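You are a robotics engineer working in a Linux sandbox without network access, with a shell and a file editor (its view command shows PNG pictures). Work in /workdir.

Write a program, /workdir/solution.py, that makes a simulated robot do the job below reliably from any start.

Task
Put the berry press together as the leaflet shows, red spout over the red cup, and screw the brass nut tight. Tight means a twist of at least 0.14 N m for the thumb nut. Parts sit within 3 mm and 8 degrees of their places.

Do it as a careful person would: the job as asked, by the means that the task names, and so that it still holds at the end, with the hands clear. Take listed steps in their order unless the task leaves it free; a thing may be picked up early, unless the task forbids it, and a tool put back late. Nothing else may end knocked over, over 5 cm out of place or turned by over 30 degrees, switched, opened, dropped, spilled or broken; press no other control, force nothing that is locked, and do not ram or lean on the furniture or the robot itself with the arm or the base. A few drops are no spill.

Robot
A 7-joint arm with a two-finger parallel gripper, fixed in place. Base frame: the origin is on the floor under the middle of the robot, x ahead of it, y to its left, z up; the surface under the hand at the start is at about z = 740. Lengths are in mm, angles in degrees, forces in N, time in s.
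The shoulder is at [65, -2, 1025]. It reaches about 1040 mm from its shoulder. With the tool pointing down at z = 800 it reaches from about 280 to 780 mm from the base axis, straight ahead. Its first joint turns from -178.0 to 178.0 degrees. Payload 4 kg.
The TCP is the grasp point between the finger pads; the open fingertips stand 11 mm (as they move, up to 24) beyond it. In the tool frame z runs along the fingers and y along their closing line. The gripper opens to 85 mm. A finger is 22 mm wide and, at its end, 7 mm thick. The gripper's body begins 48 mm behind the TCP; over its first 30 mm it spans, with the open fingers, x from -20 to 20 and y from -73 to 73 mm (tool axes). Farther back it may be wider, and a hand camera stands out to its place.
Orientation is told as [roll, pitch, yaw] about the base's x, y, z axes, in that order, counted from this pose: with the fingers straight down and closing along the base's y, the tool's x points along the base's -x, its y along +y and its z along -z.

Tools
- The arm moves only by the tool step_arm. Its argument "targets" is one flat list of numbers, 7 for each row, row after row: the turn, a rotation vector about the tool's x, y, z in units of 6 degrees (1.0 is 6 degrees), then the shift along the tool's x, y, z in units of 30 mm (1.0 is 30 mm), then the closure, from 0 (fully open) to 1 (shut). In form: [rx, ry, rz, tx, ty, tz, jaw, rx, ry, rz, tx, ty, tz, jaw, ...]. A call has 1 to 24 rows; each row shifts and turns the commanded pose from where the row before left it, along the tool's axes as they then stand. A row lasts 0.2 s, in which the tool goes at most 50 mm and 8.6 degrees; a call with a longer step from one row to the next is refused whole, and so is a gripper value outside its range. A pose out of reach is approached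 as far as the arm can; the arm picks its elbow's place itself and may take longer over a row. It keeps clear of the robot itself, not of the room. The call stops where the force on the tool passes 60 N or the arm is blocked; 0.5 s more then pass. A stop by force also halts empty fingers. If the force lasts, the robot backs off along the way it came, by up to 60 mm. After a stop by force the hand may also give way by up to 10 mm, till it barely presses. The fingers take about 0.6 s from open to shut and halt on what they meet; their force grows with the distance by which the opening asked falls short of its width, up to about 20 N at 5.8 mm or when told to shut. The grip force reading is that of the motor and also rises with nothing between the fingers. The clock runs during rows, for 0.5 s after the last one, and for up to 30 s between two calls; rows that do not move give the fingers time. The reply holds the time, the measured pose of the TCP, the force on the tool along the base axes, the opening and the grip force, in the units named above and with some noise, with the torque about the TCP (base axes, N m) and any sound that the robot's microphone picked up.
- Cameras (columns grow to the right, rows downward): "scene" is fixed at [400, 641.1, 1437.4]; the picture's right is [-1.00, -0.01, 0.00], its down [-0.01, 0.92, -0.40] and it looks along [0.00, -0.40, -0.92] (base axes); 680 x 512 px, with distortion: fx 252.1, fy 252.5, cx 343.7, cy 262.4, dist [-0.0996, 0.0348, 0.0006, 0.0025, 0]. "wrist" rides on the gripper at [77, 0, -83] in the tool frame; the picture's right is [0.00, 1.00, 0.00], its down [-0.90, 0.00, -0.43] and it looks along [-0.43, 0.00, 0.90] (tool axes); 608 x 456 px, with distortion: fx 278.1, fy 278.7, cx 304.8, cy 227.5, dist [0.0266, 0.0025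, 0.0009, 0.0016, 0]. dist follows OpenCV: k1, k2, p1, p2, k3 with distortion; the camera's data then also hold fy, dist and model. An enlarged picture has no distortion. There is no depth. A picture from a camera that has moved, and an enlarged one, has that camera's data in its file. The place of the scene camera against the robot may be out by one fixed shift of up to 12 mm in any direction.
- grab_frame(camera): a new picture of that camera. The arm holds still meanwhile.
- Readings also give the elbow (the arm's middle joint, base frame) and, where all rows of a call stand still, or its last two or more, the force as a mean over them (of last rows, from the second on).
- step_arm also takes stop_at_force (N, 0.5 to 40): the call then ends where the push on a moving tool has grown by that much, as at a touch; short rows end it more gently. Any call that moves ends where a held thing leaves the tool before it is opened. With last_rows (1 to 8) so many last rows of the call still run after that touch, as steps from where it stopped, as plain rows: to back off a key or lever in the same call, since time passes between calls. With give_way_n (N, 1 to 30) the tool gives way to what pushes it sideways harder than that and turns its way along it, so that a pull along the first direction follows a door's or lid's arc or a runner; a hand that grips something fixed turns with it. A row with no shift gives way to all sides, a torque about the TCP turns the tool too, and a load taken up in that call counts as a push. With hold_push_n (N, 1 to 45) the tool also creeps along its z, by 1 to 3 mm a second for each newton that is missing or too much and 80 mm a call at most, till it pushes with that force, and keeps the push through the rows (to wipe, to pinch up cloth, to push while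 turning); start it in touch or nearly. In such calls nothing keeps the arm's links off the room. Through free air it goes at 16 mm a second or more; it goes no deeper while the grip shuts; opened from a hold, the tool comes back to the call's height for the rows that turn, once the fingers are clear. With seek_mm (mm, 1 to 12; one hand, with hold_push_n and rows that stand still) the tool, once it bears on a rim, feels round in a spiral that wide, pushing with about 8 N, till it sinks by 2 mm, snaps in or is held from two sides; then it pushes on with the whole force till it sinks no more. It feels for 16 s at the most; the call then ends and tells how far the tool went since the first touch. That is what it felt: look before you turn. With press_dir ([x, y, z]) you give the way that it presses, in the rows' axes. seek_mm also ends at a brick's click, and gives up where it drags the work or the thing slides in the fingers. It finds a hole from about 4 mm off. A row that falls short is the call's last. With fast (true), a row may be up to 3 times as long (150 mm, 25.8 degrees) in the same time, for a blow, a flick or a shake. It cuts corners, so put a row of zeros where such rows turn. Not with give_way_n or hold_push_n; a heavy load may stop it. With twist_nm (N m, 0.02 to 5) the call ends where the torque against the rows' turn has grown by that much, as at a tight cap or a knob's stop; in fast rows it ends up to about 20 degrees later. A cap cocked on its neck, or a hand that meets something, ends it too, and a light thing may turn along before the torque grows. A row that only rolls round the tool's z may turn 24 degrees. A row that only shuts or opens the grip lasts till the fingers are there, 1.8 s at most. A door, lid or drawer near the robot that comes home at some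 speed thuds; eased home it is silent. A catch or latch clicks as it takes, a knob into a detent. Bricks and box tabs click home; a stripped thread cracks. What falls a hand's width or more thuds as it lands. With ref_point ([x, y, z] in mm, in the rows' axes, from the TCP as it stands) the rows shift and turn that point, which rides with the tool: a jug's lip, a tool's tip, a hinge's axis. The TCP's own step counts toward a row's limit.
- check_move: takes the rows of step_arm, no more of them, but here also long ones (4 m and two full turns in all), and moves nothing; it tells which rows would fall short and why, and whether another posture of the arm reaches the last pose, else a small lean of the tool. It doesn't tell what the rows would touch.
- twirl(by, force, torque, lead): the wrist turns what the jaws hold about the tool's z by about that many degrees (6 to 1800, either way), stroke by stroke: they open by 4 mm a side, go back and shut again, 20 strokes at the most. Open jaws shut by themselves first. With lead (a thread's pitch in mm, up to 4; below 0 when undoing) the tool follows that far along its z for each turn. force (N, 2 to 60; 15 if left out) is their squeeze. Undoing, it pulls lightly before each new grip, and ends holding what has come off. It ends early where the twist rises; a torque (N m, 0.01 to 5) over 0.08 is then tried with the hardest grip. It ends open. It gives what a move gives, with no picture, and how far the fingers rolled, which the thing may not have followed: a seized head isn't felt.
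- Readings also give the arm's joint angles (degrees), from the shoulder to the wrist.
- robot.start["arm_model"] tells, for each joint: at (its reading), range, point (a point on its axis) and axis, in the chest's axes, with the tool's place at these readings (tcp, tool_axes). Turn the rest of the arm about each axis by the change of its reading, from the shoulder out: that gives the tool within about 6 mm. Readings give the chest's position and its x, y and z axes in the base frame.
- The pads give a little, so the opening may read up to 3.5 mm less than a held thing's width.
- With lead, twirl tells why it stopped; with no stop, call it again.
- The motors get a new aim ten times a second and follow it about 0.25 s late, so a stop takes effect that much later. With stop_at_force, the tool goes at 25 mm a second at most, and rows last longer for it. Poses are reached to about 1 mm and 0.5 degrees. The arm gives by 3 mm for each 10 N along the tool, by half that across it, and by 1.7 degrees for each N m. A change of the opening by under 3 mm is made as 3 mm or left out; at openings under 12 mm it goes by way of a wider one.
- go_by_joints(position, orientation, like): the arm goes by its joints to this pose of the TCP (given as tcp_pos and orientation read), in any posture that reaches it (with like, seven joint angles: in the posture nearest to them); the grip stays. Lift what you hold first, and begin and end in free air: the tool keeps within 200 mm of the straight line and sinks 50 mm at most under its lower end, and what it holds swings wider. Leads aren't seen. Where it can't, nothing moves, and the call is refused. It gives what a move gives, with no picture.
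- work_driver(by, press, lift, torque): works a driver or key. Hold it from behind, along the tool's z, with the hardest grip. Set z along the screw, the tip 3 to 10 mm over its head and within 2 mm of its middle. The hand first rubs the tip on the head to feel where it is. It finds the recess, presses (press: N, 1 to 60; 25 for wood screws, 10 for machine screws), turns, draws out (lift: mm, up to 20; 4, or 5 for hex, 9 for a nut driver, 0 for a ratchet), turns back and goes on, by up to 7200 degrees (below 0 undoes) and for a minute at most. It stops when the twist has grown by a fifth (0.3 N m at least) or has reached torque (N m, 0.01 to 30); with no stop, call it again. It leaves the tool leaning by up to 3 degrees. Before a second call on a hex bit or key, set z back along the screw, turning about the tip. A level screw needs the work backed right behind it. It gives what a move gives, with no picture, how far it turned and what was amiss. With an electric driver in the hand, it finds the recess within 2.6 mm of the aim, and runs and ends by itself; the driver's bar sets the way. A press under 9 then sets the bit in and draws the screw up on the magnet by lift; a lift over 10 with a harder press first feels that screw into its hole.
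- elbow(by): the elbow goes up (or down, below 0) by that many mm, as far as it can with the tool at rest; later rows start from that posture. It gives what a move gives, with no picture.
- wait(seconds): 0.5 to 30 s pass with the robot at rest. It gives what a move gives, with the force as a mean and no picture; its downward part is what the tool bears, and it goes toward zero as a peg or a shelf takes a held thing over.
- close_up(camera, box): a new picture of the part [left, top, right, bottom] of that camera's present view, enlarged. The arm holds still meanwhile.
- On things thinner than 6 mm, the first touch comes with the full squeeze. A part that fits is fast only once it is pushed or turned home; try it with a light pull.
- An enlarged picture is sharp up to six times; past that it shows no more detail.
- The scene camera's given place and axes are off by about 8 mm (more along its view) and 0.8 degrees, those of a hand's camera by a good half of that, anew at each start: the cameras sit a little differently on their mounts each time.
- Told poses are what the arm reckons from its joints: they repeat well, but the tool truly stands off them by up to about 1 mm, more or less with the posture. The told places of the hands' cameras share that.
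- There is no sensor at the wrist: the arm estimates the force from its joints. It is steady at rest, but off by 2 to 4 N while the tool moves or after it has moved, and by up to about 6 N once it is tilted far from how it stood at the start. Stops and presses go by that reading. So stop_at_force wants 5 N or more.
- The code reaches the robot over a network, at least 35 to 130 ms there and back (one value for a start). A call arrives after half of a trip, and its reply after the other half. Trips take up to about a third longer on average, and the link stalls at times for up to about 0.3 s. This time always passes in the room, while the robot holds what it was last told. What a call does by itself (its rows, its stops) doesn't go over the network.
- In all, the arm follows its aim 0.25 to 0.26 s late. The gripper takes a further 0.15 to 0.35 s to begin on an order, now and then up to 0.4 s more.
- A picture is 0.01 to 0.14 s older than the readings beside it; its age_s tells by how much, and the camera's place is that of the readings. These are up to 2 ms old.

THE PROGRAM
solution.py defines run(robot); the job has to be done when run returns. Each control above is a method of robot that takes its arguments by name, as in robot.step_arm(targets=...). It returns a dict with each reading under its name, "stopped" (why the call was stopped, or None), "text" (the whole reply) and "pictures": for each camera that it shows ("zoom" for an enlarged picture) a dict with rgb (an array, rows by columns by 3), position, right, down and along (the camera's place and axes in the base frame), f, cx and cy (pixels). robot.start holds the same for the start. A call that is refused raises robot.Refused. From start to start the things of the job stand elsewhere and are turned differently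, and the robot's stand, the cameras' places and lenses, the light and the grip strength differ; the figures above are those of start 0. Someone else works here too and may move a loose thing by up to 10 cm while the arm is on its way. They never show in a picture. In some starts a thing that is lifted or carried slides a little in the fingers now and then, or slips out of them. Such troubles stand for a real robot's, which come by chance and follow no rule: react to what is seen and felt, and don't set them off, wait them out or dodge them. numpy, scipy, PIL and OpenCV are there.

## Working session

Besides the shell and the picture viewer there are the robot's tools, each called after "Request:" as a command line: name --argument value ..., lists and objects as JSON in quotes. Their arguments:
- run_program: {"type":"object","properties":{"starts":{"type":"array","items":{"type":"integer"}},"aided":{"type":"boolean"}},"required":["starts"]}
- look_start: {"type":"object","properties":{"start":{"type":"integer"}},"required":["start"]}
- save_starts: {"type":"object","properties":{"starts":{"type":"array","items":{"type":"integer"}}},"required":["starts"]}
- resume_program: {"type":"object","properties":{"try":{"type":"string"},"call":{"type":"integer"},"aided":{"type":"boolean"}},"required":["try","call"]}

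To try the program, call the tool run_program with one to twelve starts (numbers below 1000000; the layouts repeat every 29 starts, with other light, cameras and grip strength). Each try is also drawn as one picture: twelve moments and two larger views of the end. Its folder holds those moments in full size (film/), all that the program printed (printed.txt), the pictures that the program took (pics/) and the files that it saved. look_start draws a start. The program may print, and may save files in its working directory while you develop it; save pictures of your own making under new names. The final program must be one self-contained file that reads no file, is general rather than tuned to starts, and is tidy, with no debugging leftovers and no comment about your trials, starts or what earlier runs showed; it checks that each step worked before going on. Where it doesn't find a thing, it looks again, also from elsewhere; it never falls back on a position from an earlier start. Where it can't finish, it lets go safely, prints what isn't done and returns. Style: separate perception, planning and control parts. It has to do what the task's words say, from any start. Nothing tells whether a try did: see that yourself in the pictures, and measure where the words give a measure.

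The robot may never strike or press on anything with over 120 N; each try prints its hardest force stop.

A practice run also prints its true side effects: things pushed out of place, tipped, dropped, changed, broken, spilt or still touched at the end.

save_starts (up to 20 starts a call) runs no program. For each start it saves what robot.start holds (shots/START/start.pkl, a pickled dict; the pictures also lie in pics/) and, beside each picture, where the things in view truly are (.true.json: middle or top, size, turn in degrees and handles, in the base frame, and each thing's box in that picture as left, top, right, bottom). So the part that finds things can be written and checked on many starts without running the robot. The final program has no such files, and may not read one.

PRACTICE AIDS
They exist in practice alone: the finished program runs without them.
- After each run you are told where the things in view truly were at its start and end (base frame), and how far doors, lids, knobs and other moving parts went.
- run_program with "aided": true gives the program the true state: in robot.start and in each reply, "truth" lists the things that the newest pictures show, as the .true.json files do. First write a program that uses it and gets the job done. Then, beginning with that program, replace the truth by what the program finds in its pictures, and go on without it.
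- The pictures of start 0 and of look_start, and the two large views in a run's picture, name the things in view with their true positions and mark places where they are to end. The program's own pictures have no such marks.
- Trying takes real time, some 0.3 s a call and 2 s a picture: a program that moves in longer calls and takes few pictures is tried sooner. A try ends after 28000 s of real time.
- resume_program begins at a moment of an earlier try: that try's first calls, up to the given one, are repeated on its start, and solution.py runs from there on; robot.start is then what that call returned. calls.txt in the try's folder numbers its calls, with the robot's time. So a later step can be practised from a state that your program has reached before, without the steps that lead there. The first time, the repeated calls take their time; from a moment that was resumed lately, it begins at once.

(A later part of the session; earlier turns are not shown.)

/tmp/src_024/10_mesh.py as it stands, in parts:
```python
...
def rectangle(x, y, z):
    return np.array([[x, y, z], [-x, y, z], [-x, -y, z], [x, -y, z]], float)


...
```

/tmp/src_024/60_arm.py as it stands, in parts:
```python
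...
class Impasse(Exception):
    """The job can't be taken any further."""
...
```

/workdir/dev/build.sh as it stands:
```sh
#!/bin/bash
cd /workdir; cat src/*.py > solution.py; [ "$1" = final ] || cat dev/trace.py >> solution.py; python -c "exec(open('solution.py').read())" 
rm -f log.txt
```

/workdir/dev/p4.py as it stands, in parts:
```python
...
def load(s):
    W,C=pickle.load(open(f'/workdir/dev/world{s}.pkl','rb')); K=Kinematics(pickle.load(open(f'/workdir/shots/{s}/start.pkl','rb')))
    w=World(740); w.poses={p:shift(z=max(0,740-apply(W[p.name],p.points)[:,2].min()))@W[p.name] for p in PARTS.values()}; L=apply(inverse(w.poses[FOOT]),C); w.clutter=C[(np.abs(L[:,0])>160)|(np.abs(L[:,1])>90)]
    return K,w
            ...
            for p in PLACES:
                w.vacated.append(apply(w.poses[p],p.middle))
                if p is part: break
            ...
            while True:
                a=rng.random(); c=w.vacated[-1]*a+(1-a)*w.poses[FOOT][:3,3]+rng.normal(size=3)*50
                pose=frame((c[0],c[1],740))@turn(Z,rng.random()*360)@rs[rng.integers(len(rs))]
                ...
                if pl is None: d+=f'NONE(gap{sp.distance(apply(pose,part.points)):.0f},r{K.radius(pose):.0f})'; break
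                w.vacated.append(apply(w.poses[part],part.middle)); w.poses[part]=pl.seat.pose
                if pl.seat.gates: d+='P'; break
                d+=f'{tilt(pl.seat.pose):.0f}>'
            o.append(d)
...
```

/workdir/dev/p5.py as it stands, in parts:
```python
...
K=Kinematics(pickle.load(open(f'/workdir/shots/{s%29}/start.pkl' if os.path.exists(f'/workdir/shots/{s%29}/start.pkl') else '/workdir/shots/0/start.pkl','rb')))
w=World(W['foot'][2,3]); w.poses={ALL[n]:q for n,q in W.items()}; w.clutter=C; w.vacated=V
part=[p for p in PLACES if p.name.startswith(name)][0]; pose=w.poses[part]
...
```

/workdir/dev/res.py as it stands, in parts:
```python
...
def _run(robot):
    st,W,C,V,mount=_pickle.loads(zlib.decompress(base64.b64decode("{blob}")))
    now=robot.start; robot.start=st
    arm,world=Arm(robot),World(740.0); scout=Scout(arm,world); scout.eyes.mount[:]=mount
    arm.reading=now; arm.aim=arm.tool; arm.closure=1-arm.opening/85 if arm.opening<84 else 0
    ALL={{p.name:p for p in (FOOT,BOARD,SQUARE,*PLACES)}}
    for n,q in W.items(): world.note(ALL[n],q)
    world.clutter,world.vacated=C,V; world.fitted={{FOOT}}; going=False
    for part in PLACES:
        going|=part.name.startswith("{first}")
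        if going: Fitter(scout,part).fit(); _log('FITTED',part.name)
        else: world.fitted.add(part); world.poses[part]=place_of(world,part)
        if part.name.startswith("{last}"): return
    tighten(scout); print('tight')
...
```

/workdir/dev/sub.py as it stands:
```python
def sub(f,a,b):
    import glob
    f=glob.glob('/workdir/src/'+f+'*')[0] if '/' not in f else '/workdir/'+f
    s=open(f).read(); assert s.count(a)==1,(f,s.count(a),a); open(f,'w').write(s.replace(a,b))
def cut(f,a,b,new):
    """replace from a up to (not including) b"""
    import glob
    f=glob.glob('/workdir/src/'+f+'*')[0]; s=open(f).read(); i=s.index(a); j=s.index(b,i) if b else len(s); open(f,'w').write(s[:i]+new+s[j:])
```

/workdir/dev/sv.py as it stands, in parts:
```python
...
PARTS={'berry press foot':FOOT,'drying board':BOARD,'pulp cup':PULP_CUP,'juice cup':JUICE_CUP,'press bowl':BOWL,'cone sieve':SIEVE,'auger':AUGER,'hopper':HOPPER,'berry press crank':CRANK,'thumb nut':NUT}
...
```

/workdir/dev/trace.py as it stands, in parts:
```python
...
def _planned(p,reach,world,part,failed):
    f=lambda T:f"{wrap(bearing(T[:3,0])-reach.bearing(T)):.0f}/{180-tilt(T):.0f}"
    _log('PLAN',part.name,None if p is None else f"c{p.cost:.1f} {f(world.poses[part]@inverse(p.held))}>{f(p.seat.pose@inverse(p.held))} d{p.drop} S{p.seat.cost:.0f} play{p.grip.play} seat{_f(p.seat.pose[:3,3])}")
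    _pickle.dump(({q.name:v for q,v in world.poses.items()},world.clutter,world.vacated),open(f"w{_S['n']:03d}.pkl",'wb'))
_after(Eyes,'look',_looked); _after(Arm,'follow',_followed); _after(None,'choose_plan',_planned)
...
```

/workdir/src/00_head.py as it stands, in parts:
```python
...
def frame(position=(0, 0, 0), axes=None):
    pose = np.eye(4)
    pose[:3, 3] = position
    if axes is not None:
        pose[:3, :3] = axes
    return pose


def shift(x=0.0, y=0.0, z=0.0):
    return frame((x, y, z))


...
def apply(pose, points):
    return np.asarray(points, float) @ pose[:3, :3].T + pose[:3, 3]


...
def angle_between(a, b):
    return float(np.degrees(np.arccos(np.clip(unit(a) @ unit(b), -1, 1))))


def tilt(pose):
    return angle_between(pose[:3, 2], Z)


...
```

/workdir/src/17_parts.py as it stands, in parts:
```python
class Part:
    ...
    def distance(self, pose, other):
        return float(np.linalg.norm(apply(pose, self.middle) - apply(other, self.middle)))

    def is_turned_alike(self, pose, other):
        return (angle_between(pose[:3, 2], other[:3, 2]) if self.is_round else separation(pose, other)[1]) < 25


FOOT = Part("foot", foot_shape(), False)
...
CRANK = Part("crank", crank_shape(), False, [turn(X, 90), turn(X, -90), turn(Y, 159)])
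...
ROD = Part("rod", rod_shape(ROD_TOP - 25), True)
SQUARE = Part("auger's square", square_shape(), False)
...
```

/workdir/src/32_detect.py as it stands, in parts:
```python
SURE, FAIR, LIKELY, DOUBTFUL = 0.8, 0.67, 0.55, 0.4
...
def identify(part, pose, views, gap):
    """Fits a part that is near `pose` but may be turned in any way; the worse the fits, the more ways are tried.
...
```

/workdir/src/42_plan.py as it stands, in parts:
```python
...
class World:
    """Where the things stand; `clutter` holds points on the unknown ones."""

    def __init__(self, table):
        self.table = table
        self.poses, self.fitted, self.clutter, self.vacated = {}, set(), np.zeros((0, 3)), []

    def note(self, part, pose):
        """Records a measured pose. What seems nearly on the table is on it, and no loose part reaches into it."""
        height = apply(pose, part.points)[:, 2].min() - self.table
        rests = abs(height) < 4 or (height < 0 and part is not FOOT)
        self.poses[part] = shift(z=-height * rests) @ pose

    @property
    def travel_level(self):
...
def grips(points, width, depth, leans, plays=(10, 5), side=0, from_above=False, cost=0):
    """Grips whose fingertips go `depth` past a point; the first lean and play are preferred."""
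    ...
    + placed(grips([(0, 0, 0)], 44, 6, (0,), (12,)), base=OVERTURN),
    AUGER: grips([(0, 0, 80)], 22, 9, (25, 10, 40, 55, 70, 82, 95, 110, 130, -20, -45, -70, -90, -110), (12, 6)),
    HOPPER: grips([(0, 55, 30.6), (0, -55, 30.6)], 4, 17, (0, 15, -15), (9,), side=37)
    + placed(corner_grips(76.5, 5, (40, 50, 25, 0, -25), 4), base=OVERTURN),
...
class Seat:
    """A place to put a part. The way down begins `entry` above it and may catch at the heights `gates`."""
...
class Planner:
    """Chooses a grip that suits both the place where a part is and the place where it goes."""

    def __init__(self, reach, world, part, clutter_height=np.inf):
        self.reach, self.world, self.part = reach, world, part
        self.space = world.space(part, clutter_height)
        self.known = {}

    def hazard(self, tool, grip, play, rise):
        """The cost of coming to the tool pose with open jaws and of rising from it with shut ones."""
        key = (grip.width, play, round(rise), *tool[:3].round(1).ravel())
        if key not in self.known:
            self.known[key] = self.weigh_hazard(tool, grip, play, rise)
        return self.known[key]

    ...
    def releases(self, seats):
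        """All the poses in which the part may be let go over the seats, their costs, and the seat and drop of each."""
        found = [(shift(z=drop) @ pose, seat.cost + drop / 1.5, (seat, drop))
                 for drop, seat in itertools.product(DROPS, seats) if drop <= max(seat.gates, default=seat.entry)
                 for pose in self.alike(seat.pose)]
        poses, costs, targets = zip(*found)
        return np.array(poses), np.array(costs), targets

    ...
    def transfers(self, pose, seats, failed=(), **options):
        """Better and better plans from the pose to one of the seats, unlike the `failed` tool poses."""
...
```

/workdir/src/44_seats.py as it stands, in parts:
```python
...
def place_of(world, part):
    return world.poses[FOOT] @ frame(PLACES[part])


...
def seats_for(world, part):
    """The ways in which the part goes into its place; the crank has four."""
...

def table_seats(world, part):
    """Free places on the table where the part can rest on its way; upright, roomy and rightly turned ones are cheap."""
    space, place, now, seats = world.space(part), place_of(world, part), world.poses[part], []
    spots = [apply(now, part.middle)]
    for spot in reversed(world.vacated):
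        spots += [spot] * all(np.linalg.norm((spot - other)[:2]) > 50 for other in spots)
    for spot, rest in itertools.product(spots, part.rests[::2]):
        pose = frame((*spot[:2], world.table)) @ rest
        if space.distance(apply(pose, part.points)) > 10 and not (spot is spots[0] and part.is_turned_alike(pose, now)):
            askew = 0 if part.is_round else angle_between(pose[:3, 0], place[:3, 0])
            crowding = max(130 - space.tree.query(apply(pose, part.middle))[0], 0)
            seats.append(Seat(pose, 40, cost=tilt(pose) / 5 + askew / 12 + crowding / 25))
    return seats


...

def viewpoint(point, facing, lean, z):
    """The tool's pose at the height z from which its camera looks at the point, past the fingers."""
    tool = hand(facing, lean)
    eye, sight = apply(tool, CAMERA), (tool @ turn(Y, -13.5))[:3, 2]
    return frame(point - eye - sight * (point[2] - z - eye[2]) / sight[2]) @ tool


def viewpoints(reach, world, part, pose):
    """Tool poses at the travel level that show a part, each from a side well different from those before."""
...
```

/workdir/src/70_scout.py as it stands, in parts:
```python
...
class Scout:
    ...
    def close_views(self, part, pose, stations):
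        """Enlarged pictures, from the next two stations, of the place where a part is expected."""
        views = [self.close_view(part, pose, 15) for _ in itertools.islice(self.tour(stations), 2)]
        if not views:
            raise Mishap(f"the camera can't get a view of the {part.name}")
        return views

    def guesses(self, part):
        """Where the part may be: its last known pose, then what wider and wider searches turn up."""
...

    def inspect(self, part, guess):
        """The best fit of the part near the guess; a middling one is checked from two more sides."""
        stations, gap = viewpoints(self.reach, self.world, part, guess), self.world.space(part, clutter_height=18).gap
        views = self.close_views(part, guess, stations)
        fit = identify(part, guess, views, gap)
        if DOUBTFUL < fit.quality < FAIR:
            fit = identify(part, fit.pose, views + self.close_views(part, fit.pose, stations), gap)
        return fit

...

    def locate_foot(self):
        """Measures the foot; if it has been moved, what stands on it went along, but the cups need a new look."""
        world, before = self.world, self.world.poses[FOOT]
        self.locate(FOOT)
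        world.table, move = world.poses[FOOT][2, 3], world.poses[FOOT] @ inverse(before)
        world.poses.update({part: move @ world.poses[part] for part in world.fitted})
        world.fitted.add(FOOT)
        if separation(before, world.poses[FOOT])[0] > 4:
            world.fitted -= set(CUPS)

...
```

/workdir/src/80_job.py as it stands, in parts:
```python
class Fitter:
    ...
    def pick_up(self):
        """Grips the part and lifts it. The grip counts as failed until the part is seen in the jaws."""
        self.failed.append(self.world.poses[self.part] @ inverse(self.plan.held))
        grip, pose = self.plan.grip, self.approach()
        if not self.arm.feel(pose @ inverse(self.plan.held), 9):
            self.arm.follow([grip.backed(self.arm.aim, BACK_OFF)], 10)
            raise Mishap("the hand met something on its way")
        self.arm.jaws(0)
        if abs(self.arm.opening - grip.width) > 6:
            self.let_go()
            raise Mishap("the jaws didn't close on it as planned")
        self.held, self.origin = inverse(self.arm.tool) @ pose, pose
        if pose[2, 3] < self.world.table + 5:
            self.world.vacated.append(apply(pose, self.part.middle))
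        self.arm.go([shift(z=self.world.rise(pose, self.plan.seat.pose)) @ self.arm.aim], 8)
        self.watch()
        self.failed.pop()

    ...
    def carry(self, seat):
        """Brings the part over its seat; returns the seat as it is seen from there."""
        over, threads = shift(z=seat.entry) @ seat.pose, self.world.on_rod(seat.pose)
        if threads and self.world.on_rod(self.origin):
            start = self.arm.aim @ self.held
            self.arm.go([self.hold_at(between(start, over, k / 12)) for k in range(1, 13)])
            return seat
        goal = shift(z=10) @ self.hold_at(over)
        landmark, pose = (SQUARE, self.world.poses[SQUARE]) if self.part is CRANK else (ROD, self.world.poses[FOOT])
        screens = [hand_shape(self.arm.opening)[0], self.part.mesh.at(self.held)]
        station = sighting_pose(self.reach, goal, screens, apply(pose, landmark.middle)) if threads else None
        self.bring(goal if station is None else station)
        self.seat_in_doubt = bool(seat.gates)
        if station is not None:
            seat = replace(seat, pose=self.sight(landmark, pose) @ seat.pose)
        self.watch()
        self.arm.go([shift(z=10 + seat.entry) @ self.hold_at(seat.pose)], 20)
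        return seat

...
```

```bash
cd /workdir; python - <<'E'
exec(open('/workdir/dev/sub.py').read())
sub('42','''    """Where the things stand; `clutter` holds points on the unknown ones."""''','''    """Where the things stand; `clutter` holds points on the unknown ones, `sites` points known to be on the table."""''')
sub('42','self.clutter, self.vacated = {}','self.clutter, self.sites = {}')
sub('42','''        self.poses[part] = shift(z=-height * rests) @ pose
''','''        self.poses[part] = shift(z=-height * rests) @ pose
        self.sites += list(apply(pose, rectangle(128, 62, 0) if part is FOOT else [part.middle])[:, :2])
''')
sub('80','''        if pose[2, 3] < self.world.table + 5:
            self.world.vacated.append(apply(pose, self.part.middle))
''','')
cut('44','def table_seats(','def viewpoint(','''def roomy_spots(world, space):
    """A few spots on the table, among the known sites, that are far from other things and from where it may end."""
    hull = ConvexHull(world.sites)
    grid = np.array(list(itertools.product(*(np.arange(low, high, 15) for low, high in zip(hull.min_bound, hull.max_bound)))))
    inside = -np.max(grid @ hull.equations[:, :2].T + hull.equations[:, 2], axis=1)
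    grid = np.c_[grid, np.full(len(grid), world.table + 15)][inside > 0]
    room, spots = np.minimum(space.tree.query(grid)[0], 60 + inside[inside > 0]), []
    for index in np.argsort(-room):
        if len(spots) < 5 and all(np.linalg.norm(grid[index] - spot) > 70 for spot, _ in spots):
            spots.append((grid[index], room[index]))
    return spots


def table_seats(world, part):
    """Free places on the table where the part can rest on its way; upright, roomy and rightly turned ones are cheap."""
    space, place, now, seats = world.space(part), place_of(world, part), world.poses[part], []
    for (spot, room), rest in itertools.product(roomy_spots(world, space), part.rests[::2]):
        pose = frame((*spot[:2], world.table)) @ rest
        if space.distance(apply(pose, part.points)) > 10 and not (part.distance(pose, now) < 40 and part.is_turned_alike(pose, now)):
            askew = 0 if part.is_round else angle_between(pose[:3, 0], place[:3, 0])
            seats.append(Seat(pose, 40, cost=tilt(pose) / 5 + askew / 12 + max(120 - room, 0) / 15))
    return seats


def choose_plan(reach, world, part, failed):
    """A direct plan if there is one, else one that shifts the part to a pose on the table from which it can go on.

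    Letting it fall onto the table, where it may roll away, and brushing past doubtful clutter are last resorts."""
    pose, places, rests = world.poses[part], seats_for(world, part), table_seats(world, part)

    def more_upright(than):
        return [rest for rest in rests if tilt(rest.pose) < tilt(than) - 20]

    @cache
    def leads_on(planner, seat):
        return any(planner.transfers(seat.pose, places + more_upright(seat.pose)))

    for fall, clutter_height in ((4, np.inf), (14, np.inf), (36, 0)):
        planner = Planner(reach, world, part, clutter_height, fall)
        for seats in (places, more_upright(pose), rests):
            plans = list(planner.transfers(pose, seats, failed, suits=lambda seat: seat.gates or leads_on(planner, seat)))
            if plans:
                return plans[-1]
    return None


''')
sub('42','''    """Chooses a grip that suits both the place where a part is and the place where it goes."""

    def __init__(self, reach, world, part, clutter_height=np.inf):
        self.reach, self.world, self.part = reach, world, part''','''    """Chooses a grip that suits both the place where a part is and the place where it goes.

    It heeds clutter up to `clutter_height`, and lets the part fall onto the table by `fall` at most."""

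    def __init__(self, reach, world, part, clutter_height=np.inf, fall=14):
        self.reach, self.world, self.part, self.fall = reach, world, part, fall''')
sub('42','default=seat.entry)','default=self.fall)')
sub('42','''130, -20, -45, -70, -90, -110), (12, 6)),''','''130, -20, -45, -70, -90, -110), (12, 6))
    + grips([(0, 0, 40)], 56, 6, range(-150, 180, 20), (9,), cost=10),''')
sub('80','''        landmark, pose = (SQUARE, self.world.poses[SQUARE]) if self.part is CRANK else (ROD, self.world.poses[FOOT])
''','''        landmark, pose = (SQUARE, self.world.poses[SQUARE]) if threads and self.part is CRANK else (ROD, self.world.poses[FOOT])
''')
cut('70','    def inspect(','    def locate_foot','''    def inspect(self, part, guess, enough):
        """The best fit of the part near the guess; one that is fair but not good `enough` is checked from two more sides."""
        stations, gap = viewpoints(self.reach, self.world, part, guess), self.world.space(part, clutter_height=18).gap
        views = self.close_views(part, guess, stations)
        fit = identify(part, guess, views, gap)
        if DOUBTFUL < fit.quality < enough:
            fit = identify(part, fit.pose, views + self.close_views(part, fit.pose, stations), gap)
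        return fit

    def locate(self, part):
        """Finds the part and measures its pose. Far from where it was, a look-alike is likelier, so more proof is asked."""
        self.world.fitted.discard(part)
        last = self.world.poses.get(part)
        for guess in self.guesses(part):
            is_near = last is not None and part.distance(guess, last) < 130
            with suppress(Mishap):
                fit = self.inspect(part, guess, FAIR if is_near else SURE)
                if fit.quality > (LIKELY + 0.05 if is_near else FAIR + 0.03):
                    self.world.note(part, fit.pose)
                    return
        raise Impasse(f"the {part.name} is nowhere to be seen")

''')
sub('dev/trace.py','world.vacated','world.sites')
for f in ('p1','p4','p5','res'):
    s=open(f'dev/{f}.py').read()
    s=s.replace("w=World(740); w.poses={p:shift(z=max(0,740-apply(W[p.name],p.points)[:,2].min()))@W[p.name] for p in PARTS.values()};","w=World(740); [w.note(p,W[p.name]) for p in PARTS.values()];")
    s=s.replace("w.vacated.append(apply(w.poses[p],p.middle))","home=apply(w.poses[p],p.middle)").replace("w.vacated[-1]","home").replace("w.vacated.append(apply(w.poses[part],part.middle)); ","")
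    s=s.replace("w.vacated=V","w.sites=[v[:2] for v in V]+[q[:2,3] for q in W.values()]").replace("world.clutter,world.vacated=C,V","world.clutter=C; world.sites+=[v[:2] for v in V]")
    s=s.replace("""d+=f'{tilt(pl.seat.pose):.0f}>'""","""d+=f'{tilt(pl.seat.pose):.0f}'+(f'd{pl.drop}' if pl.drop else '')+'>'""")
    open(f'dev/{f}.py','w').write(s)
E
dev/build.sh; export OMP_NUM_THREADS=1; time (timeout 560 python dev/p4.py 1 8 pulp sieve hopper > /tmp/a.txt & timeout 560 python dev/p4.py 2 8 auger bowl nut crank > /tmp/b.txt; wait); cat /tmp/a.txt /tmp/b.txt
```

```text
pulp cup 87 2s 5:P 3:P 4:P 3:P 7:P 6:P 2:87>P 9:87>P
pulp cup 180 10s 3:87>P 9:87>P 8:87>P 6:87>P 0:87>P 12:87>0>P 3:87>P 4:87>P
sieve 61 3s 0:P 1:P 11:NONE(gap14,r519) 4:NONE(gap14,r692) 9:P 5:P 5:P 7:P
sieve 90 1s 6:NONE(gap14,r534) 4:P 1:NONE(gap14,r623) 12:NONE(gap14,r718) 4:NONE(gap14,r627) 8:NONE(gap9,r589) 3:NONE(gap9,r564) 11:NONE(gap14,r586)
sieve 180 5s 5:NONE(gap5,r545) 2:NONE(gap14,r584) 8:90d24>P 4:90d24>P 2:NONE(gap14,r458) 4:90d24>P 12:NONE(gap14,r596) 8:90d24>P
hopper 58 1s 2:P 3:P 3:NONE(gap14,r626) 6:NONE(gap6,r672) 2:P 11:P 12:P 11:P
hopper 88 1s 9:P 12:P 2:P 6:NONE(gap14,r612) 6:88>P 7:P 2:P 12:P
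hopper 180 3s 9:88>P 7:88>P 12:88>P 11:88>P 6:88>P 5:88>P 6:88>P 4:88>P
bowl 90 7s 11:P 8:180>90>0>P 3:NONE(gap14,r680) 3:NONE(gap14,r795) 0:P 9:NONE(gap14,r679) 5:90>0>P 3:0>P
bowl 180 40s 12:90>0>P 3:90>P 5:90>0>P 2:180>180>180>180>180>180> 4:90>0>P 0:90>0>P 4:90>0>P 11:90>0>P
auger 67 2s 6:P 6:P 0:P 5:0>P 8:P 3:P 11:P 0:P
auger 109 3s 11:P 4:P 11:0>P 1:P 0:P 2:P 12:P 9:67>P
crank 90 1s 9:P 9:P 7:P 1:90>P 4:P 1:90>P 7:P 5:P
crank 159 6s 0:90>P 11:159>90>P 9:159>90>P 4:159>90>P 1:159>90>P 9:159>90>P 7:159>90>P 0:NONE(gap11,r727)
nut 90 0s 9:P 7:P 8:P 5:P 1:P 3:P 1:P 11:P
nut 180 4s 9:90>P 12:90>P 11:90>P 3:90>P 7:NONE(gap4,r718) 4:90>P 2:90>P 12:90>P
real	8m30.039s
user	11m49.226s
sys	0m0.442s
```

```bash
cd /workdir; ls; ls src dev; wc -l src/* solution.py; ls runs | tail -20
```

```text
dev
pics
runs
shots
solution.py
src
start0
view
dev:
a.py
ba.py
build.sh
c1.py
c10.py
c11.py
c2.py
c3.py
c4.py
c5.py
c6.py
c7.py
c8.py
c9.py
cols.pkl
dimfit.py
e1.py
e2.py
e3.py
e4.py
e5.py
e6.py
e7.py
e8.py
f1.py
f2.py
f3.py
f4.py
f5.py
f6.py
f7.py
f8.py
f8r.py
flip.py
flipbuild.sh
grid.py
l.sh
l2.sh
lib0.py
lib1.py
m.py
m1.py
mount0.pkl
mounts.pkl
p1.py
p2.py
p3.py
p4.py
p5.py
res.py
sab.py
sabuild.sh
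sub.py
sv.py
trace.py
world0.pkl
world1.pkl
world11.pkl
world12.pkl
world2.pkl
world3.pkl
world4.pkl
world5.pkl
world6.pkl
world7.pkl
world8.pkl
world9.pkl

src:
00_head.py
10_mesh.py
15_shapes.py
17_parts.py
20_view.py
25_fit.py
30_calibrate.py
32_detect.py
40_reach.py
42_plan.py
44_seats.py
60_arm.py
70_scout.py
80_job.py
   107 src/00_head.py
    80 src/10_mesh.py
    98 src/15_shapes.py
    37 src/17_parts.py
   173 src/20_view.py
   129 src/25_fit.py
    49 src/30_calibrate.py
   186 src/32_detect.py
   109 src/40_reach.py
   292 src/42_plan.py
   129 src/44_seats.py
   145 src/60_arm.py
   124 src/70_scout.py
   238 src/80_job.py
  1977 solution.py
  3873 total
024_start10
024_start12
024_start13
024_start14
024_start7
025_start12
025_start13
025_start14
025_start2
025_start29
025_start32
025_start33
025_start35
025_start37
025_start6
026_start14
027_start1
027_start10
027_start11
027_start7
```

```bash
cd /workdir; cat src/80_job.py
```

```text
class Fitter:
    """Picks up one part and puts it into its seat."""

    NUDGES = ((0, 0, 0), (0, 0, 0), (1.2, 0, 3), (-1.2, 0, -3), (0, 1.2, 3), (0, -1.2, -3))

    def __init__(self, scout, part):
        self.scout, self.arm, self.reach, self.world, self.part = scout, scout.arm, scout.reach, scout.world, part
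        self.plan = self.held = self.origin = self.doubted = None
        self.failed = []
        self.seat_in_doubt = self.seat_rechecked = False

    def fit(self):
        """Works on the part until the pictures show it in its place."""
        trouble = "it wouldn't stay in its place"
        for _ in range(ATTEMPTS):
            try:
                self.scout.locate(self.part)
                if self.seat_in_doubt and not is_seated(self.world, self.part):
                    self.scout.locate_foot()
                    self.seat_in_doubt, self.seat_rechecked = False, True
                if is_seated(self.world, self.part):
                    self.world.fitted.add(self.part)
                    return
                if self.part is CRANK and not self.world.on_rod(self.world.poses[CRANK]):
                    self.scout.locate_square()
                self.plan = choose_plan(self.reach, self.world, self.part, self.failed)
                if self.plan is None:
                    raise Mishap("there is no safe way to take hold of it")
                self.pick_up()
                self.put_down(self.carry(self.plan.seat), self.plan.drop)
            except Mishap as mishap:
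                trouble = mishap
                self.recover()
        raise Impasse(f"the {self.part.name} could not be fitted: {trouble}")

    def approach(self):
        """Closes in on the part, looking on the way whether it is still there; returns its pose.

        One poor view doesn't count against a place that has been confirmed since the last such view."""
        grip, pose = self.plan.grip, self.world.poses[self.part]
        confirmed = self.doubted is not None and self.part.distance(self.doubted, pose) < 4
        self.scout.travel(grip.backed(pose @ inverse(self.plan.held), BACK_OFF), grip.width + 2 * grip.play)
        for back in (BACK_OFF, 28):
            self.arm.go([grip.backed(pose @ inverse(self.plan.held), back)], 15)
            fit = remeasure(self.part, pose, self.scout.close_view(self.part, pose), 1.5)
            if fit.quality > DOUBTFUL and self.part.distance(fit.pose, pose) < 4.5:
                pose = fit.pose
            elif not confirmed:
                self.doubted = self.world.poses[self.part]
                self.failed.pop()
                self.arm.go([grip.backed(pose @ inverse(self.plan.held), BACK_OFF)], 15)
                raise Mishap("it is no longer where it was")
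        return pose

    def pick_up(self):
        """Grips the part and lifts it. The grip counts as failed until the part is seen in the jaws."""
        self.failed.append(self.world.poses[self.part] @ inverse(self.plan.held))
        grip, pose = self.plan.grip, self.approach()
        if not self.arm.feel(pose @ inverse(self.plan.held), 9):
            self.arm.follow([grip.backed(self.arm.aim, BACK_OFF)], 10)
            raise Mishap("the hand met something on its way")
        self.arm.jaws(0)
        if abs(self.arm.opening - grip.width) > 6:
            self.let_go()
            raise Mishap("the jaws didn't close on it as planned")
        self.held, self.origin = inverse(self.arm.tool) @ pose, pose
        self.arm.go([shift(z=self.world.rise(pose, self.plan.seat.pose)) @ self.arm.aim], 8)
        self.watch()
        self.failed.pop()

    def watch(self):
        """Measures the part in the jaws and returns its pose."""
        pose = self.arm.tool @ self.held
        fit = follow_in_hand(self.part, pose, self.scout.close_view(self.part, pose, 10), self.arm.tool)
        if fit.quality < DOUBTFUL or not self.is_holding():
            raise Mishap("it isn't in the jaws as it should be")
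        self.held = inverse(self.arm.tool) @ fit.pose
        return fit.pose

    def is_holding(self):
        return self.held is not None and self.arm.opening > self.plan.grip.width / 2

    def hold_at(self, pose):
        """The tool's pose that puts the held part at this pose."""
        return pose @ inverse(self.held)

    def bring(self, goal):
        """Takes the tool to the goal by a way on which the held part clears everything."""
        load = np.vstack([apply(self.held, self.part.points), hand_points(self.plan.grip.width)])
        self.arm.transit(*Planner(self.reach, self.world, self.part).route(self.arm.aim, self.arm.joints, goal, load), goal)

    def carry(self, seat):
        """Brings the part over its seat; returns the seat as it is seen from there."""
        over, threads = shift(z=seat.entry) @ seat.pose, self.world.on_rod(seat.pose)
        if threads and self.world.on_rod(self.origin):
            start = self.arm.aim @ self.held
            self.arm.go([self.hold_at(between(start, over, k / 12)) for k in range(1, 13)])
            return seat
        goal = shift(z=10) @ self.hold_at(over)
        landmark, pose = (SQUARE, self.world.poses[SQUARE]) if threads and self.part is CRANK else (ROD, self.world.poses[FOOT])
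        screens = [hand_shape(self.arm.opening)[0], self.part.mesh.at(self.held)]
        station = sighting_pose(self.reach, goal, screens, apply(pose, landmark.middle)) if threads else None
        self.bring(goal if station is None else station)
        self.seat_in_doubt = bool(seat.gates)
        if station is not None:
            seat = replace(seat, pose=self.sight(landmark, pose) @ seat.pose)
        self.watch()
        self.arm.go([shift(z=10 + seat.entry) @ self.hold_at(seat.pose)], 20)
        return seat

    def sight(self, landmark, pose):
        """The small move of the seat that a close look at the rod's tip or the auger's square calls for.

        Where glare hides that, the foot as a whole still shows whether the press has stayed in its place."""
        screens = [self.part.mesh.at(self.arm.tool @ self.held)] + self.world.meshes(pose, self.part, FOOT, SQUARE)
        for part, expected in ((landmark, pose), (FOOT, self.world.poses[FOOT])):
            view = self.scout.eyes.look(apply(expected, part.points), [] if part is SQUARE else screens)
            fit = remeasure(part, expected, view, 1.2)
            if fit.score > LIKELY and separation(fit.pose, expected)[0] < 3.5:
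                return np.eye(4) if part is FOOT else at_height(fit.pose, pose[2, 3]) @ inverse(pose)
        if not self.seat_rechecked:
            raise Mishap(f"the {landmark.name} isn't where it was")
        return np.eye(4)

    def put_down(self, seat, drop):
        """Lowers the part past the heights at which it may catch, then into its seat, and lets go."""
        def lower(pose, height):
            self.arm.feel(self.hold_at(shift(z=height) @ pose))
            return self.watch()[2, 3] < pose[2, 3] + height + 3.2

        for gate in seat.gates:
            for x, y, yaw in self.NUDGES:
                lower(seat.pose, gate + 6)
                if lower(seat.pose @ shift(x, y) @ turn(Z, 0 if self.part.is_round else yaw), max(gate - 8, drop)):
                    break
            else:
                self.failed.append(self.arm.aim)
                raise Mishap("it catches on the way into its place")
        self.arm.feel(self.hold_at(shift(z=drop - 1) @ seat.pose))
        self.world.note(self.part, seat.pose)
        self.let_go()

    def let_go(self):
        grip = self.plan.grip
        self.held = None
        self.arm.jaws(grip.width + 2 * RELEASE_PLAY)
        self.arm.go([grip.backed(self.arm.aim, BACK_OFF)], 12)

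    def recover(self):
        """Frees the hand after a mishap: a part still in the jaws is set down, a lost one is expected below them."""
        if self.held is None:
            return
        self.arm.jaws(0)
        pose = self.arm.tool @ self.held
        with suppress(Mishap):
            if self.is_holding():
                self.world.note(self.part, pose)
                self.set_aside()
            else:
                over_seat = np.linalg.norm((pose - self.plan.seat.pose)[:2, 3]) < 8
                self.world.note(self.part, self.plan.seat.pose if over_seat else at_height(pose, self.world.table - 200))
        with suppress(Mishap):
            self.let_go()

    def set_aside(self):
        """Lowers the held part onto a free place on the table, or else onto the place that it came from."""
        planner, seats = Planner(self.reach, self.world, self.part), table_seats(self.world, self.part)
        plan = seats and planner.best_put(planner.releases(seats), self.plan.grip, self.held)
        pose = plan.seat.pose if plan else self.origin
        if self.world.on_rod(self.arm.aim @ self.held):
            self.arm.go([shift(z=self.world.rise(self.arm.aim @ self.held, pose) + 10) @ self.arm.aim], 8)
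        if not self.world.on_rod(pose):
            self.bring(shift(z=50) @ self.hold_at(pose))
        self.arm.feel(shift(z=-4) @ self.hold_at(pose))
        self.world.note(self.part, pose)


def screw_down(scout, torque):
    """Screws the nut down in quarter turns about the rod; tells whether it then resists with that torque."""
    arm, world, opening = scout.arm, scout.world, 29 + 2 * RELEASE_PLAY
    height = (inverse(world.poses[FOOT]) @ world.poses[NUT])[2, 3]
    centre, travel = apply(world.poses[NUT], (0, 0, 11.5)), max(height - NUT_HOME, 0)
    stance = screwing_stance(scout.reach, world, centre)
    if stance is None:
        raise Impasse("the hand can't turn the nut where the press stands")
    facing, lean = stance
    scout.travel(nut_hold(centre, facing, lean) @ shift(z=-BACK_OFF), opening)
    try:
        if not arm.feel(nut_hold(centre, facing, lean)):
            raise Mishap("the hand met something on its way to the nut")
        for stroke in range(int(4 * travel / THREAD_PITCH) + 6):
            level = centre - Z * min(stroke * THREAD_PITCH / 4, travel)
            arc = [nut_hold(level, facing + angle, lean) for angle in STROKE]
            arm.go(arc[::-1] if stroke else arc[5::-1])
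            arm.jaws(0)
            arm.follow(arc[1:])
            arm.jaws(opening)
        arm.go(arc[:5:-1])
        return arm.meets_twist(torque)
    finally:
        arm.jaws(opening)
        arm.go([arm.aim @ shift(z=-BACK_OFF)], 12)


def tighten(scout):
    """Turns the nut until it resists and the pictures show it down on the crank."""
    world = scout.world
    for torque in (0.22, 0.22, 0.22, 0.2, 0.18, 0.17):
        resists = False
        with suppress(Mishap):
            resists = screw_down(scout, torque)
        scout.locate(NUT)
        if not world.on_rod(world.poses[NUT]):
            Fitter(scout, NUT).fit()
            continue
        world.fitted.add(NUT)
        if resists and (inverse(world.poses[FOOT]) @ world.poses[NUT])[2, 3] < NUT_HOME + 3:
            return
    raise Impasse("the nut did not come tight")


def run(robot):
    arm, world = Arm(robot), World(740.0)
    scout = Scout(arm, world)
    try:
        scout.survey(scout.find_foot())
        scout.locate_foot()
        for part in list(PLACES) * 2:
            if part not in world.fitted:
                Fitter(scout, part).fit()
        tighten(scout)
        print("The press is put together and its nut is tight.")
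    except (Impasse, robot.Refused) as trouble:
        arm.follow([at_height(arm.aim, max(arm.aim[2, 3], world.travel_level))])
        missing = [part.name for part in PLACES if part not in world.fitted]
        print(f"Not done: {trouble}. Still to fit: {', '.join(missing) or 'nothing'}; the nut is not known to be tight.")
```

```bash
cd /workdir; cat src/00_head.py src/17_parts.py src/40_reach.py; cat dev/build.sh
```

```text
"""Assembles the berry press in the leaflet's order and tightens its thumb nut.

The file has five parts: geometry (frames and the shapes of the parts), perception (finding and
measuring the parts in pictures), planning (reach, clearance, choice of grips), control (moving
the arm and the gripper) and the job itself. Lengths are in mm, angles in degrees.
"""
import itertools
from contextlib import suppress
from copy import copy
from dataclasses import dataclass, replace
from functools import cache, cached_property

import cv2
import numpy as np
from scipy import ndimage
from scipy.optimize import least_squares
from scipy.spatial import ConvexHull, cKDTree
from scipy.spatial.transform import Rotation

# ======================================================================================
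# Geometry
# ======================================================================================

X, Y, Z = np.eye(3)
TOOL_DOWN = np.diag([-1.0, 1.0, -1.0])
OVERTURN = np.diag([-1.0, 1.0, -1.0, 1.0])


def unit(v):
    return v / np.maximum(np.linalg.norm(v, axis=-1, keepdims=True), 1e-9)


def wrap(angle, period=360.0):
    return (angle + period / 2) % period - period / 2


def frame(position=(0, 0, 0), axes=None):
    pose = np.eye(4)
    pose[:3, 3] = position
    if axes is not None:
        pose[:3, :3] = axes
    return pose


def shift(x=0.0, y=0.0, z=0.0):
    return frame((x, y, z))


def turn(axis, angle):
    return frame(axes=Rotation.from_rotvec(np.asarray(axis, float) * angle, degrees=True).as_matrix())


def twist(vector):
    """The pose for three shifts followed by a rotation vector."""
    return frame(vector[:3], Rotation.from_rotvec(vector[3:], degrees=True).as_matrix())


def untwist(pose):
    return np.r_[pose[:3, 3], Rotation.from_matrix(pose[:3, :3]).as_rotvec(degrees=True)]


def inverse(pose):
    return frame(-pose[:3, :3].T @ pose[:3, 3], pose[:3, :3].T)


def apply(pose, points):
    return np.asarray(points, float) @ pose[:3, :3].T + pose[:3, 3]


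def bearing(vector):
    return float(np.degrees(np.arctan2(vector[1], vector[0])))


def heading(angle):
    return np.array([np.cos(np.radians(angle)), np.sin(np.radians(angle)), 0.0])


def angle_between(a, b):
    return float(np.degrees(np.arccos(np.clip(unit(a) @ unit(b), -1, 1))))


def tilt(pose):
    return angle_between(pose[:3, 2], Z)


def aligned(pose, direction, pivot=(0, 0, 0)):
    """The pose turned the least about its own point `pivot` so that its z is `direction`."""
    axis = unit(np.cross(pose[:3, 2], direction))
    centre = frame(apply(pose, pivot))
    return centre @ turn(axis, angle_between(pose[:3, 2], direction)) @ inverse(centre) @ pose


def between(a, b, share):
    rotation = untwist(inverse(a) @ b)[3:]
    return frame(a[:3, 3] + share * (b[:3, 3] - a[:3, 3]), (a @ turn(rotation, share))[:3, :3])


def separation(a, b):
    """Distance and angle between two poses."""
    step = untwist(inverse(a) @ b)
    return float(np.linalg.norm(step[:3])), float(np.linalg.norm(step[3:]))



def tool_pose(reading):
    spin = Rotation.from_euler("xyz", reading["orientation"], degrees=True)
    return frame(reading["tcp_pos"], spin.as_matrix() @ TOOL_DOWN)


class Part:
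    """A kind of thing: its shape, the ways it can rest on the table, and how clearly its edges show."""

    def __init__(self, name, mesh, is_round, lies=(), clarity=1.0):
        self.name, self.mesh, self.is_round, self.clarity = name, mesh, is_round, clarity
        self.points, self.point_faces = mesh.scatter(3.0)
        self.middle = (self.points.min(axis=0) + self.points.max(axis=0)) / 2
        self.radius = np.linalg.norm(self.points - self.middle, axis=1).max()
        self.rests = []
        for lie in (np.eye(4), *lies):
            lie = lie @ frame(-self.middle)
            lie = shift(z=-apply(lie, self.points)[:, 2].min()) @ lie
            yaws = [0] if is_round and abs(lie[2, 2]) > 0.99 else range(0, 360, 15)
            self.rests += [turn(Z, yaw) @ lie for yaw in yaws]

    def distance(self, pose, other):
        return float(np.linalg.norm(apply(pose, self.middle) - apply(other, self.middle)))

    def is_turned_alike(self, pose, other):
        return (angle_between(pose[:3, 2], other[:3, 2]) if self.is_round else separation(pose, other)[1]) < 25


FOOT = Part("foot", foot_shape(), False)
BOARD = Part("drying board", board_shape(), False)
PULP_CUP = Part("pulp cup", cup_shape(CREAM), True, [turn(Y, 87), OVERTURN], clarity=0.95)
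JUICE_CUP = Part("juice cup", cup_shape(RED), True, [turn(Y, 87), OVERTURN])
BOWL = Part("bowl", bowl_shape(), False, [turn(X, 90), turn(X, -90), OVERTURN], clarity=0.9)
SIEVE = Part("sieve", sieve_shape(), True, [turn(Y, 61), turn(Y, 90), OVERTURN], clarity=0.95)
AUGER = Part("auger", auger_shape(), True, [turn(Y, 67), turn(Y, 109)])
HOPPER = Part("hopper", hopper_shape(), True, [turn(Y, 58), turn(Y, 88), OVERTURN])
CRANK = Part("crank", crank_shape(), False, [turn(X, 90), turn(X, -90), turn(Y, 159)])
NUT = Part("nut", nut_shape(), True, [turn(Y, 90), OVERTURN], clarity=1.1)
ROD = Part("rod", rod_shape(ROD_TOP - 25), True)
SQUARE = Part("auger's square", square_shape(), False)
CUPS = (PULP_CUP, JUICE_CUP)


# ======================================================================================
# Planning
# ======================================================================================

def hand(facing, lean=0.0, side=0.0):
    """A downward tool with its camera towards the bearing `facing`, leaning back from there by `lean`."""
    return turn(Z, facing + 180) @ frame(axes=TOOL_DOWN) @ turn(X, side) @ turn(Y, lean)


def at_height(pose, z):
    return shift(z=z - pose[2, 3]) @ pose


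class Kinematics:
    """The arm's reach, with its elbow up and its wrist unwound."""

    MARGINS = np.array([15, 8, 0, 14, 40, 6, 20])
    MAST_LIMIT = 82.0

    def __init__(self, start):
        model = start["arm_model"]
        chest = frame(start["chest position"], np.array(start["chest axes"], float).T)
        self.rest = np.array(model["at"], float)
        self.low, self.high = np.array(model["range"], float).T + (self.MARGINS, -self.MARGINS)
        self.high[0] = min(self.high[0], self.MAST_LIMIT)
        self.points = apply(chest, model["point"])
        self.axes = unit(np.array(model["axis"], float) @ chest[:3, :3].T)
        self.tool = tool_pose(start)
        self.column = frame(self.points[0] * (1, 1, 0))

    def forward(self, joints):
        """The tool's pose, and a point on and the direction of each joint's axis."""
        spins = Rotation.from_rotvec(self.axes * np.radians(joints - self.rest)[:, None]).as_matrix()
        pose, points, axes = np.eye(4), [], []
        for point, axis, spin in zip(self.points, self.axes, spins):
            points.append(apply(pose, point))
            axes.append(pose[:3, :3] @ axis)
            pose = pose @ frame(point - spin @ point, spin)
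        return pose @ self.tool, np.array(points), np.array(axes)

    def posture(self, tool, joints=None):
        """Joint angles that reach the pose with some travel to spare, or None.

        They are the plain ones, or else those into which the arm comes from `joints`. The elbow swivels
        out of the way where the first joint would take it into the robot's own mast."""
        freedom = np.array([1, 1, 0.1 if joints is None else 1, 1, 1, 1, 1])
        if joints is None:
            joints = np.array([min(self.bearing(tool @ shift(z=-300)), self.high[0]), 30, 0, 70, 0, 60, 0], float)
            spin = Rotation.from_matrix((inverse(self.forward(joints)[0]) @ tool)[:3, :3]).as_quat()
            joints[6] = -wrap(2 * np.degrees(np.arctan2(spin[2], spin[3])))
        for _ in range(30):
            pose, points, axes = self.forward(joints)
            error = np.r_[(tool - pose)[:3, 3], 300 * Rotation.from_matrix((tool @ inverse(pose))[:3, :3]).as_rotvec()]
            if np.linalg.norm(error) < 0.5:
                return joints
            slopes = np.vstack([np.cross(axes, pose[:3, 3] - points).T, 300 * axes.T])
            for weights in (freedom, np.array([0, 1, 1, 1, 1, 1, 1])):
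                step = slopes.T @ np.linalg.solve(slopes * weights ** 2 @ slopes.T + 50 * np.eye(6), error) * weights ** 2
                if joints[0] < self.high[0] or step[0] < 0:
                    break
            joints = np.clip(joints + np.degrees(step) * min(1, 0.5 / np.abs(step).max()), self.low, self.high)
        return None

    @staticmethod
    def stiffness(joints):
        """A cost for a wrist that is so nearly straight that small moves of the tool whirl its joints."""
        return max(26 - abs(joints[5]), 0) / 2

    def track(self, poses, joints=None):
        """The joint angles after following the poses in turn, or None if the arm gets stuck on the way."""
        for pose in poses:
            joints = self.posture(pose, joints)
            if joints is None:
                break
        return joints

    def swing(self, start, goal):
        """The tool's poses on the even move of the joints between two postures."""
        return [self.forward(joints)[0] for joints in np.linspace(start, goal, int(np.abs(goal - start).max() / 2.5) + 2)]

    def bearing(self, pose):
        return bearing((pose - self.column)[:3, 3])

    def radius(self, pose):
        return float(np.linalg.norm((pose - self.column)[:2, 3]))

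    def polar(self, angle, radius, z):
        return self.column @ turn(Z, angle) @ shift(radius, 0, z)

    def overhead(self, pose, z):
        """The pose raised to at least z, and drawn in towards the arm's column or righted as far as reach demands."""
        raised = at_height(pose, max(z, pose[2, 3]))
        eased = (frame(-pull * heading(self.bearing(pose))) @ between(raised, aligned(raised, -Z), share)
                 for share, pull in itertools.product((0, 0.35, 0.7), (0, 25, 50, 80, 120, 170)))
        return next((pose for pose in eased if self.posture(pose) is not None), raised)

    def strain(self, tools):
        """A cheap estimate of how awkward poses are; infinite where they are out of the question."""
        def bearings(vectors):
            return np.degrees(np.arctan2(vectors[..., 1], vectors[..., 0]))

        ahead, along, place = tools[..., :3, 0], tools[..., :3, 2], tools[..., :3, 3] - self.points[1]
        turned, wrist = wrap(bearings(ahead + 0.5 * along) - bearings(place)), place - 310 * along
        stretch, aside = np.linalg.norm(wrist, axis=-1), np.linalg.norm(wrist[..., :2], axis=-1)
        cost = 2 * (turned / 90) ** 2 + np.maximum(stretch - 690, 0) / 12 + np.maximum(320 - aside, 0) / 20 \
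            + np.maximum(bearings(wrist) - self.high[0], 0) / 8
        return np.where((along[..., 2] > 0.15) | (stretch > 732) | (aside < 230), np.inf, cost)
#!/bin/bash
cd /workdir; cat src/*.py > solution.py; [ "$1" = final ] || cat dev/trace.py >> solution.py; python -c "exec(open('solution.py').read())" 
rm -f log.txt
```

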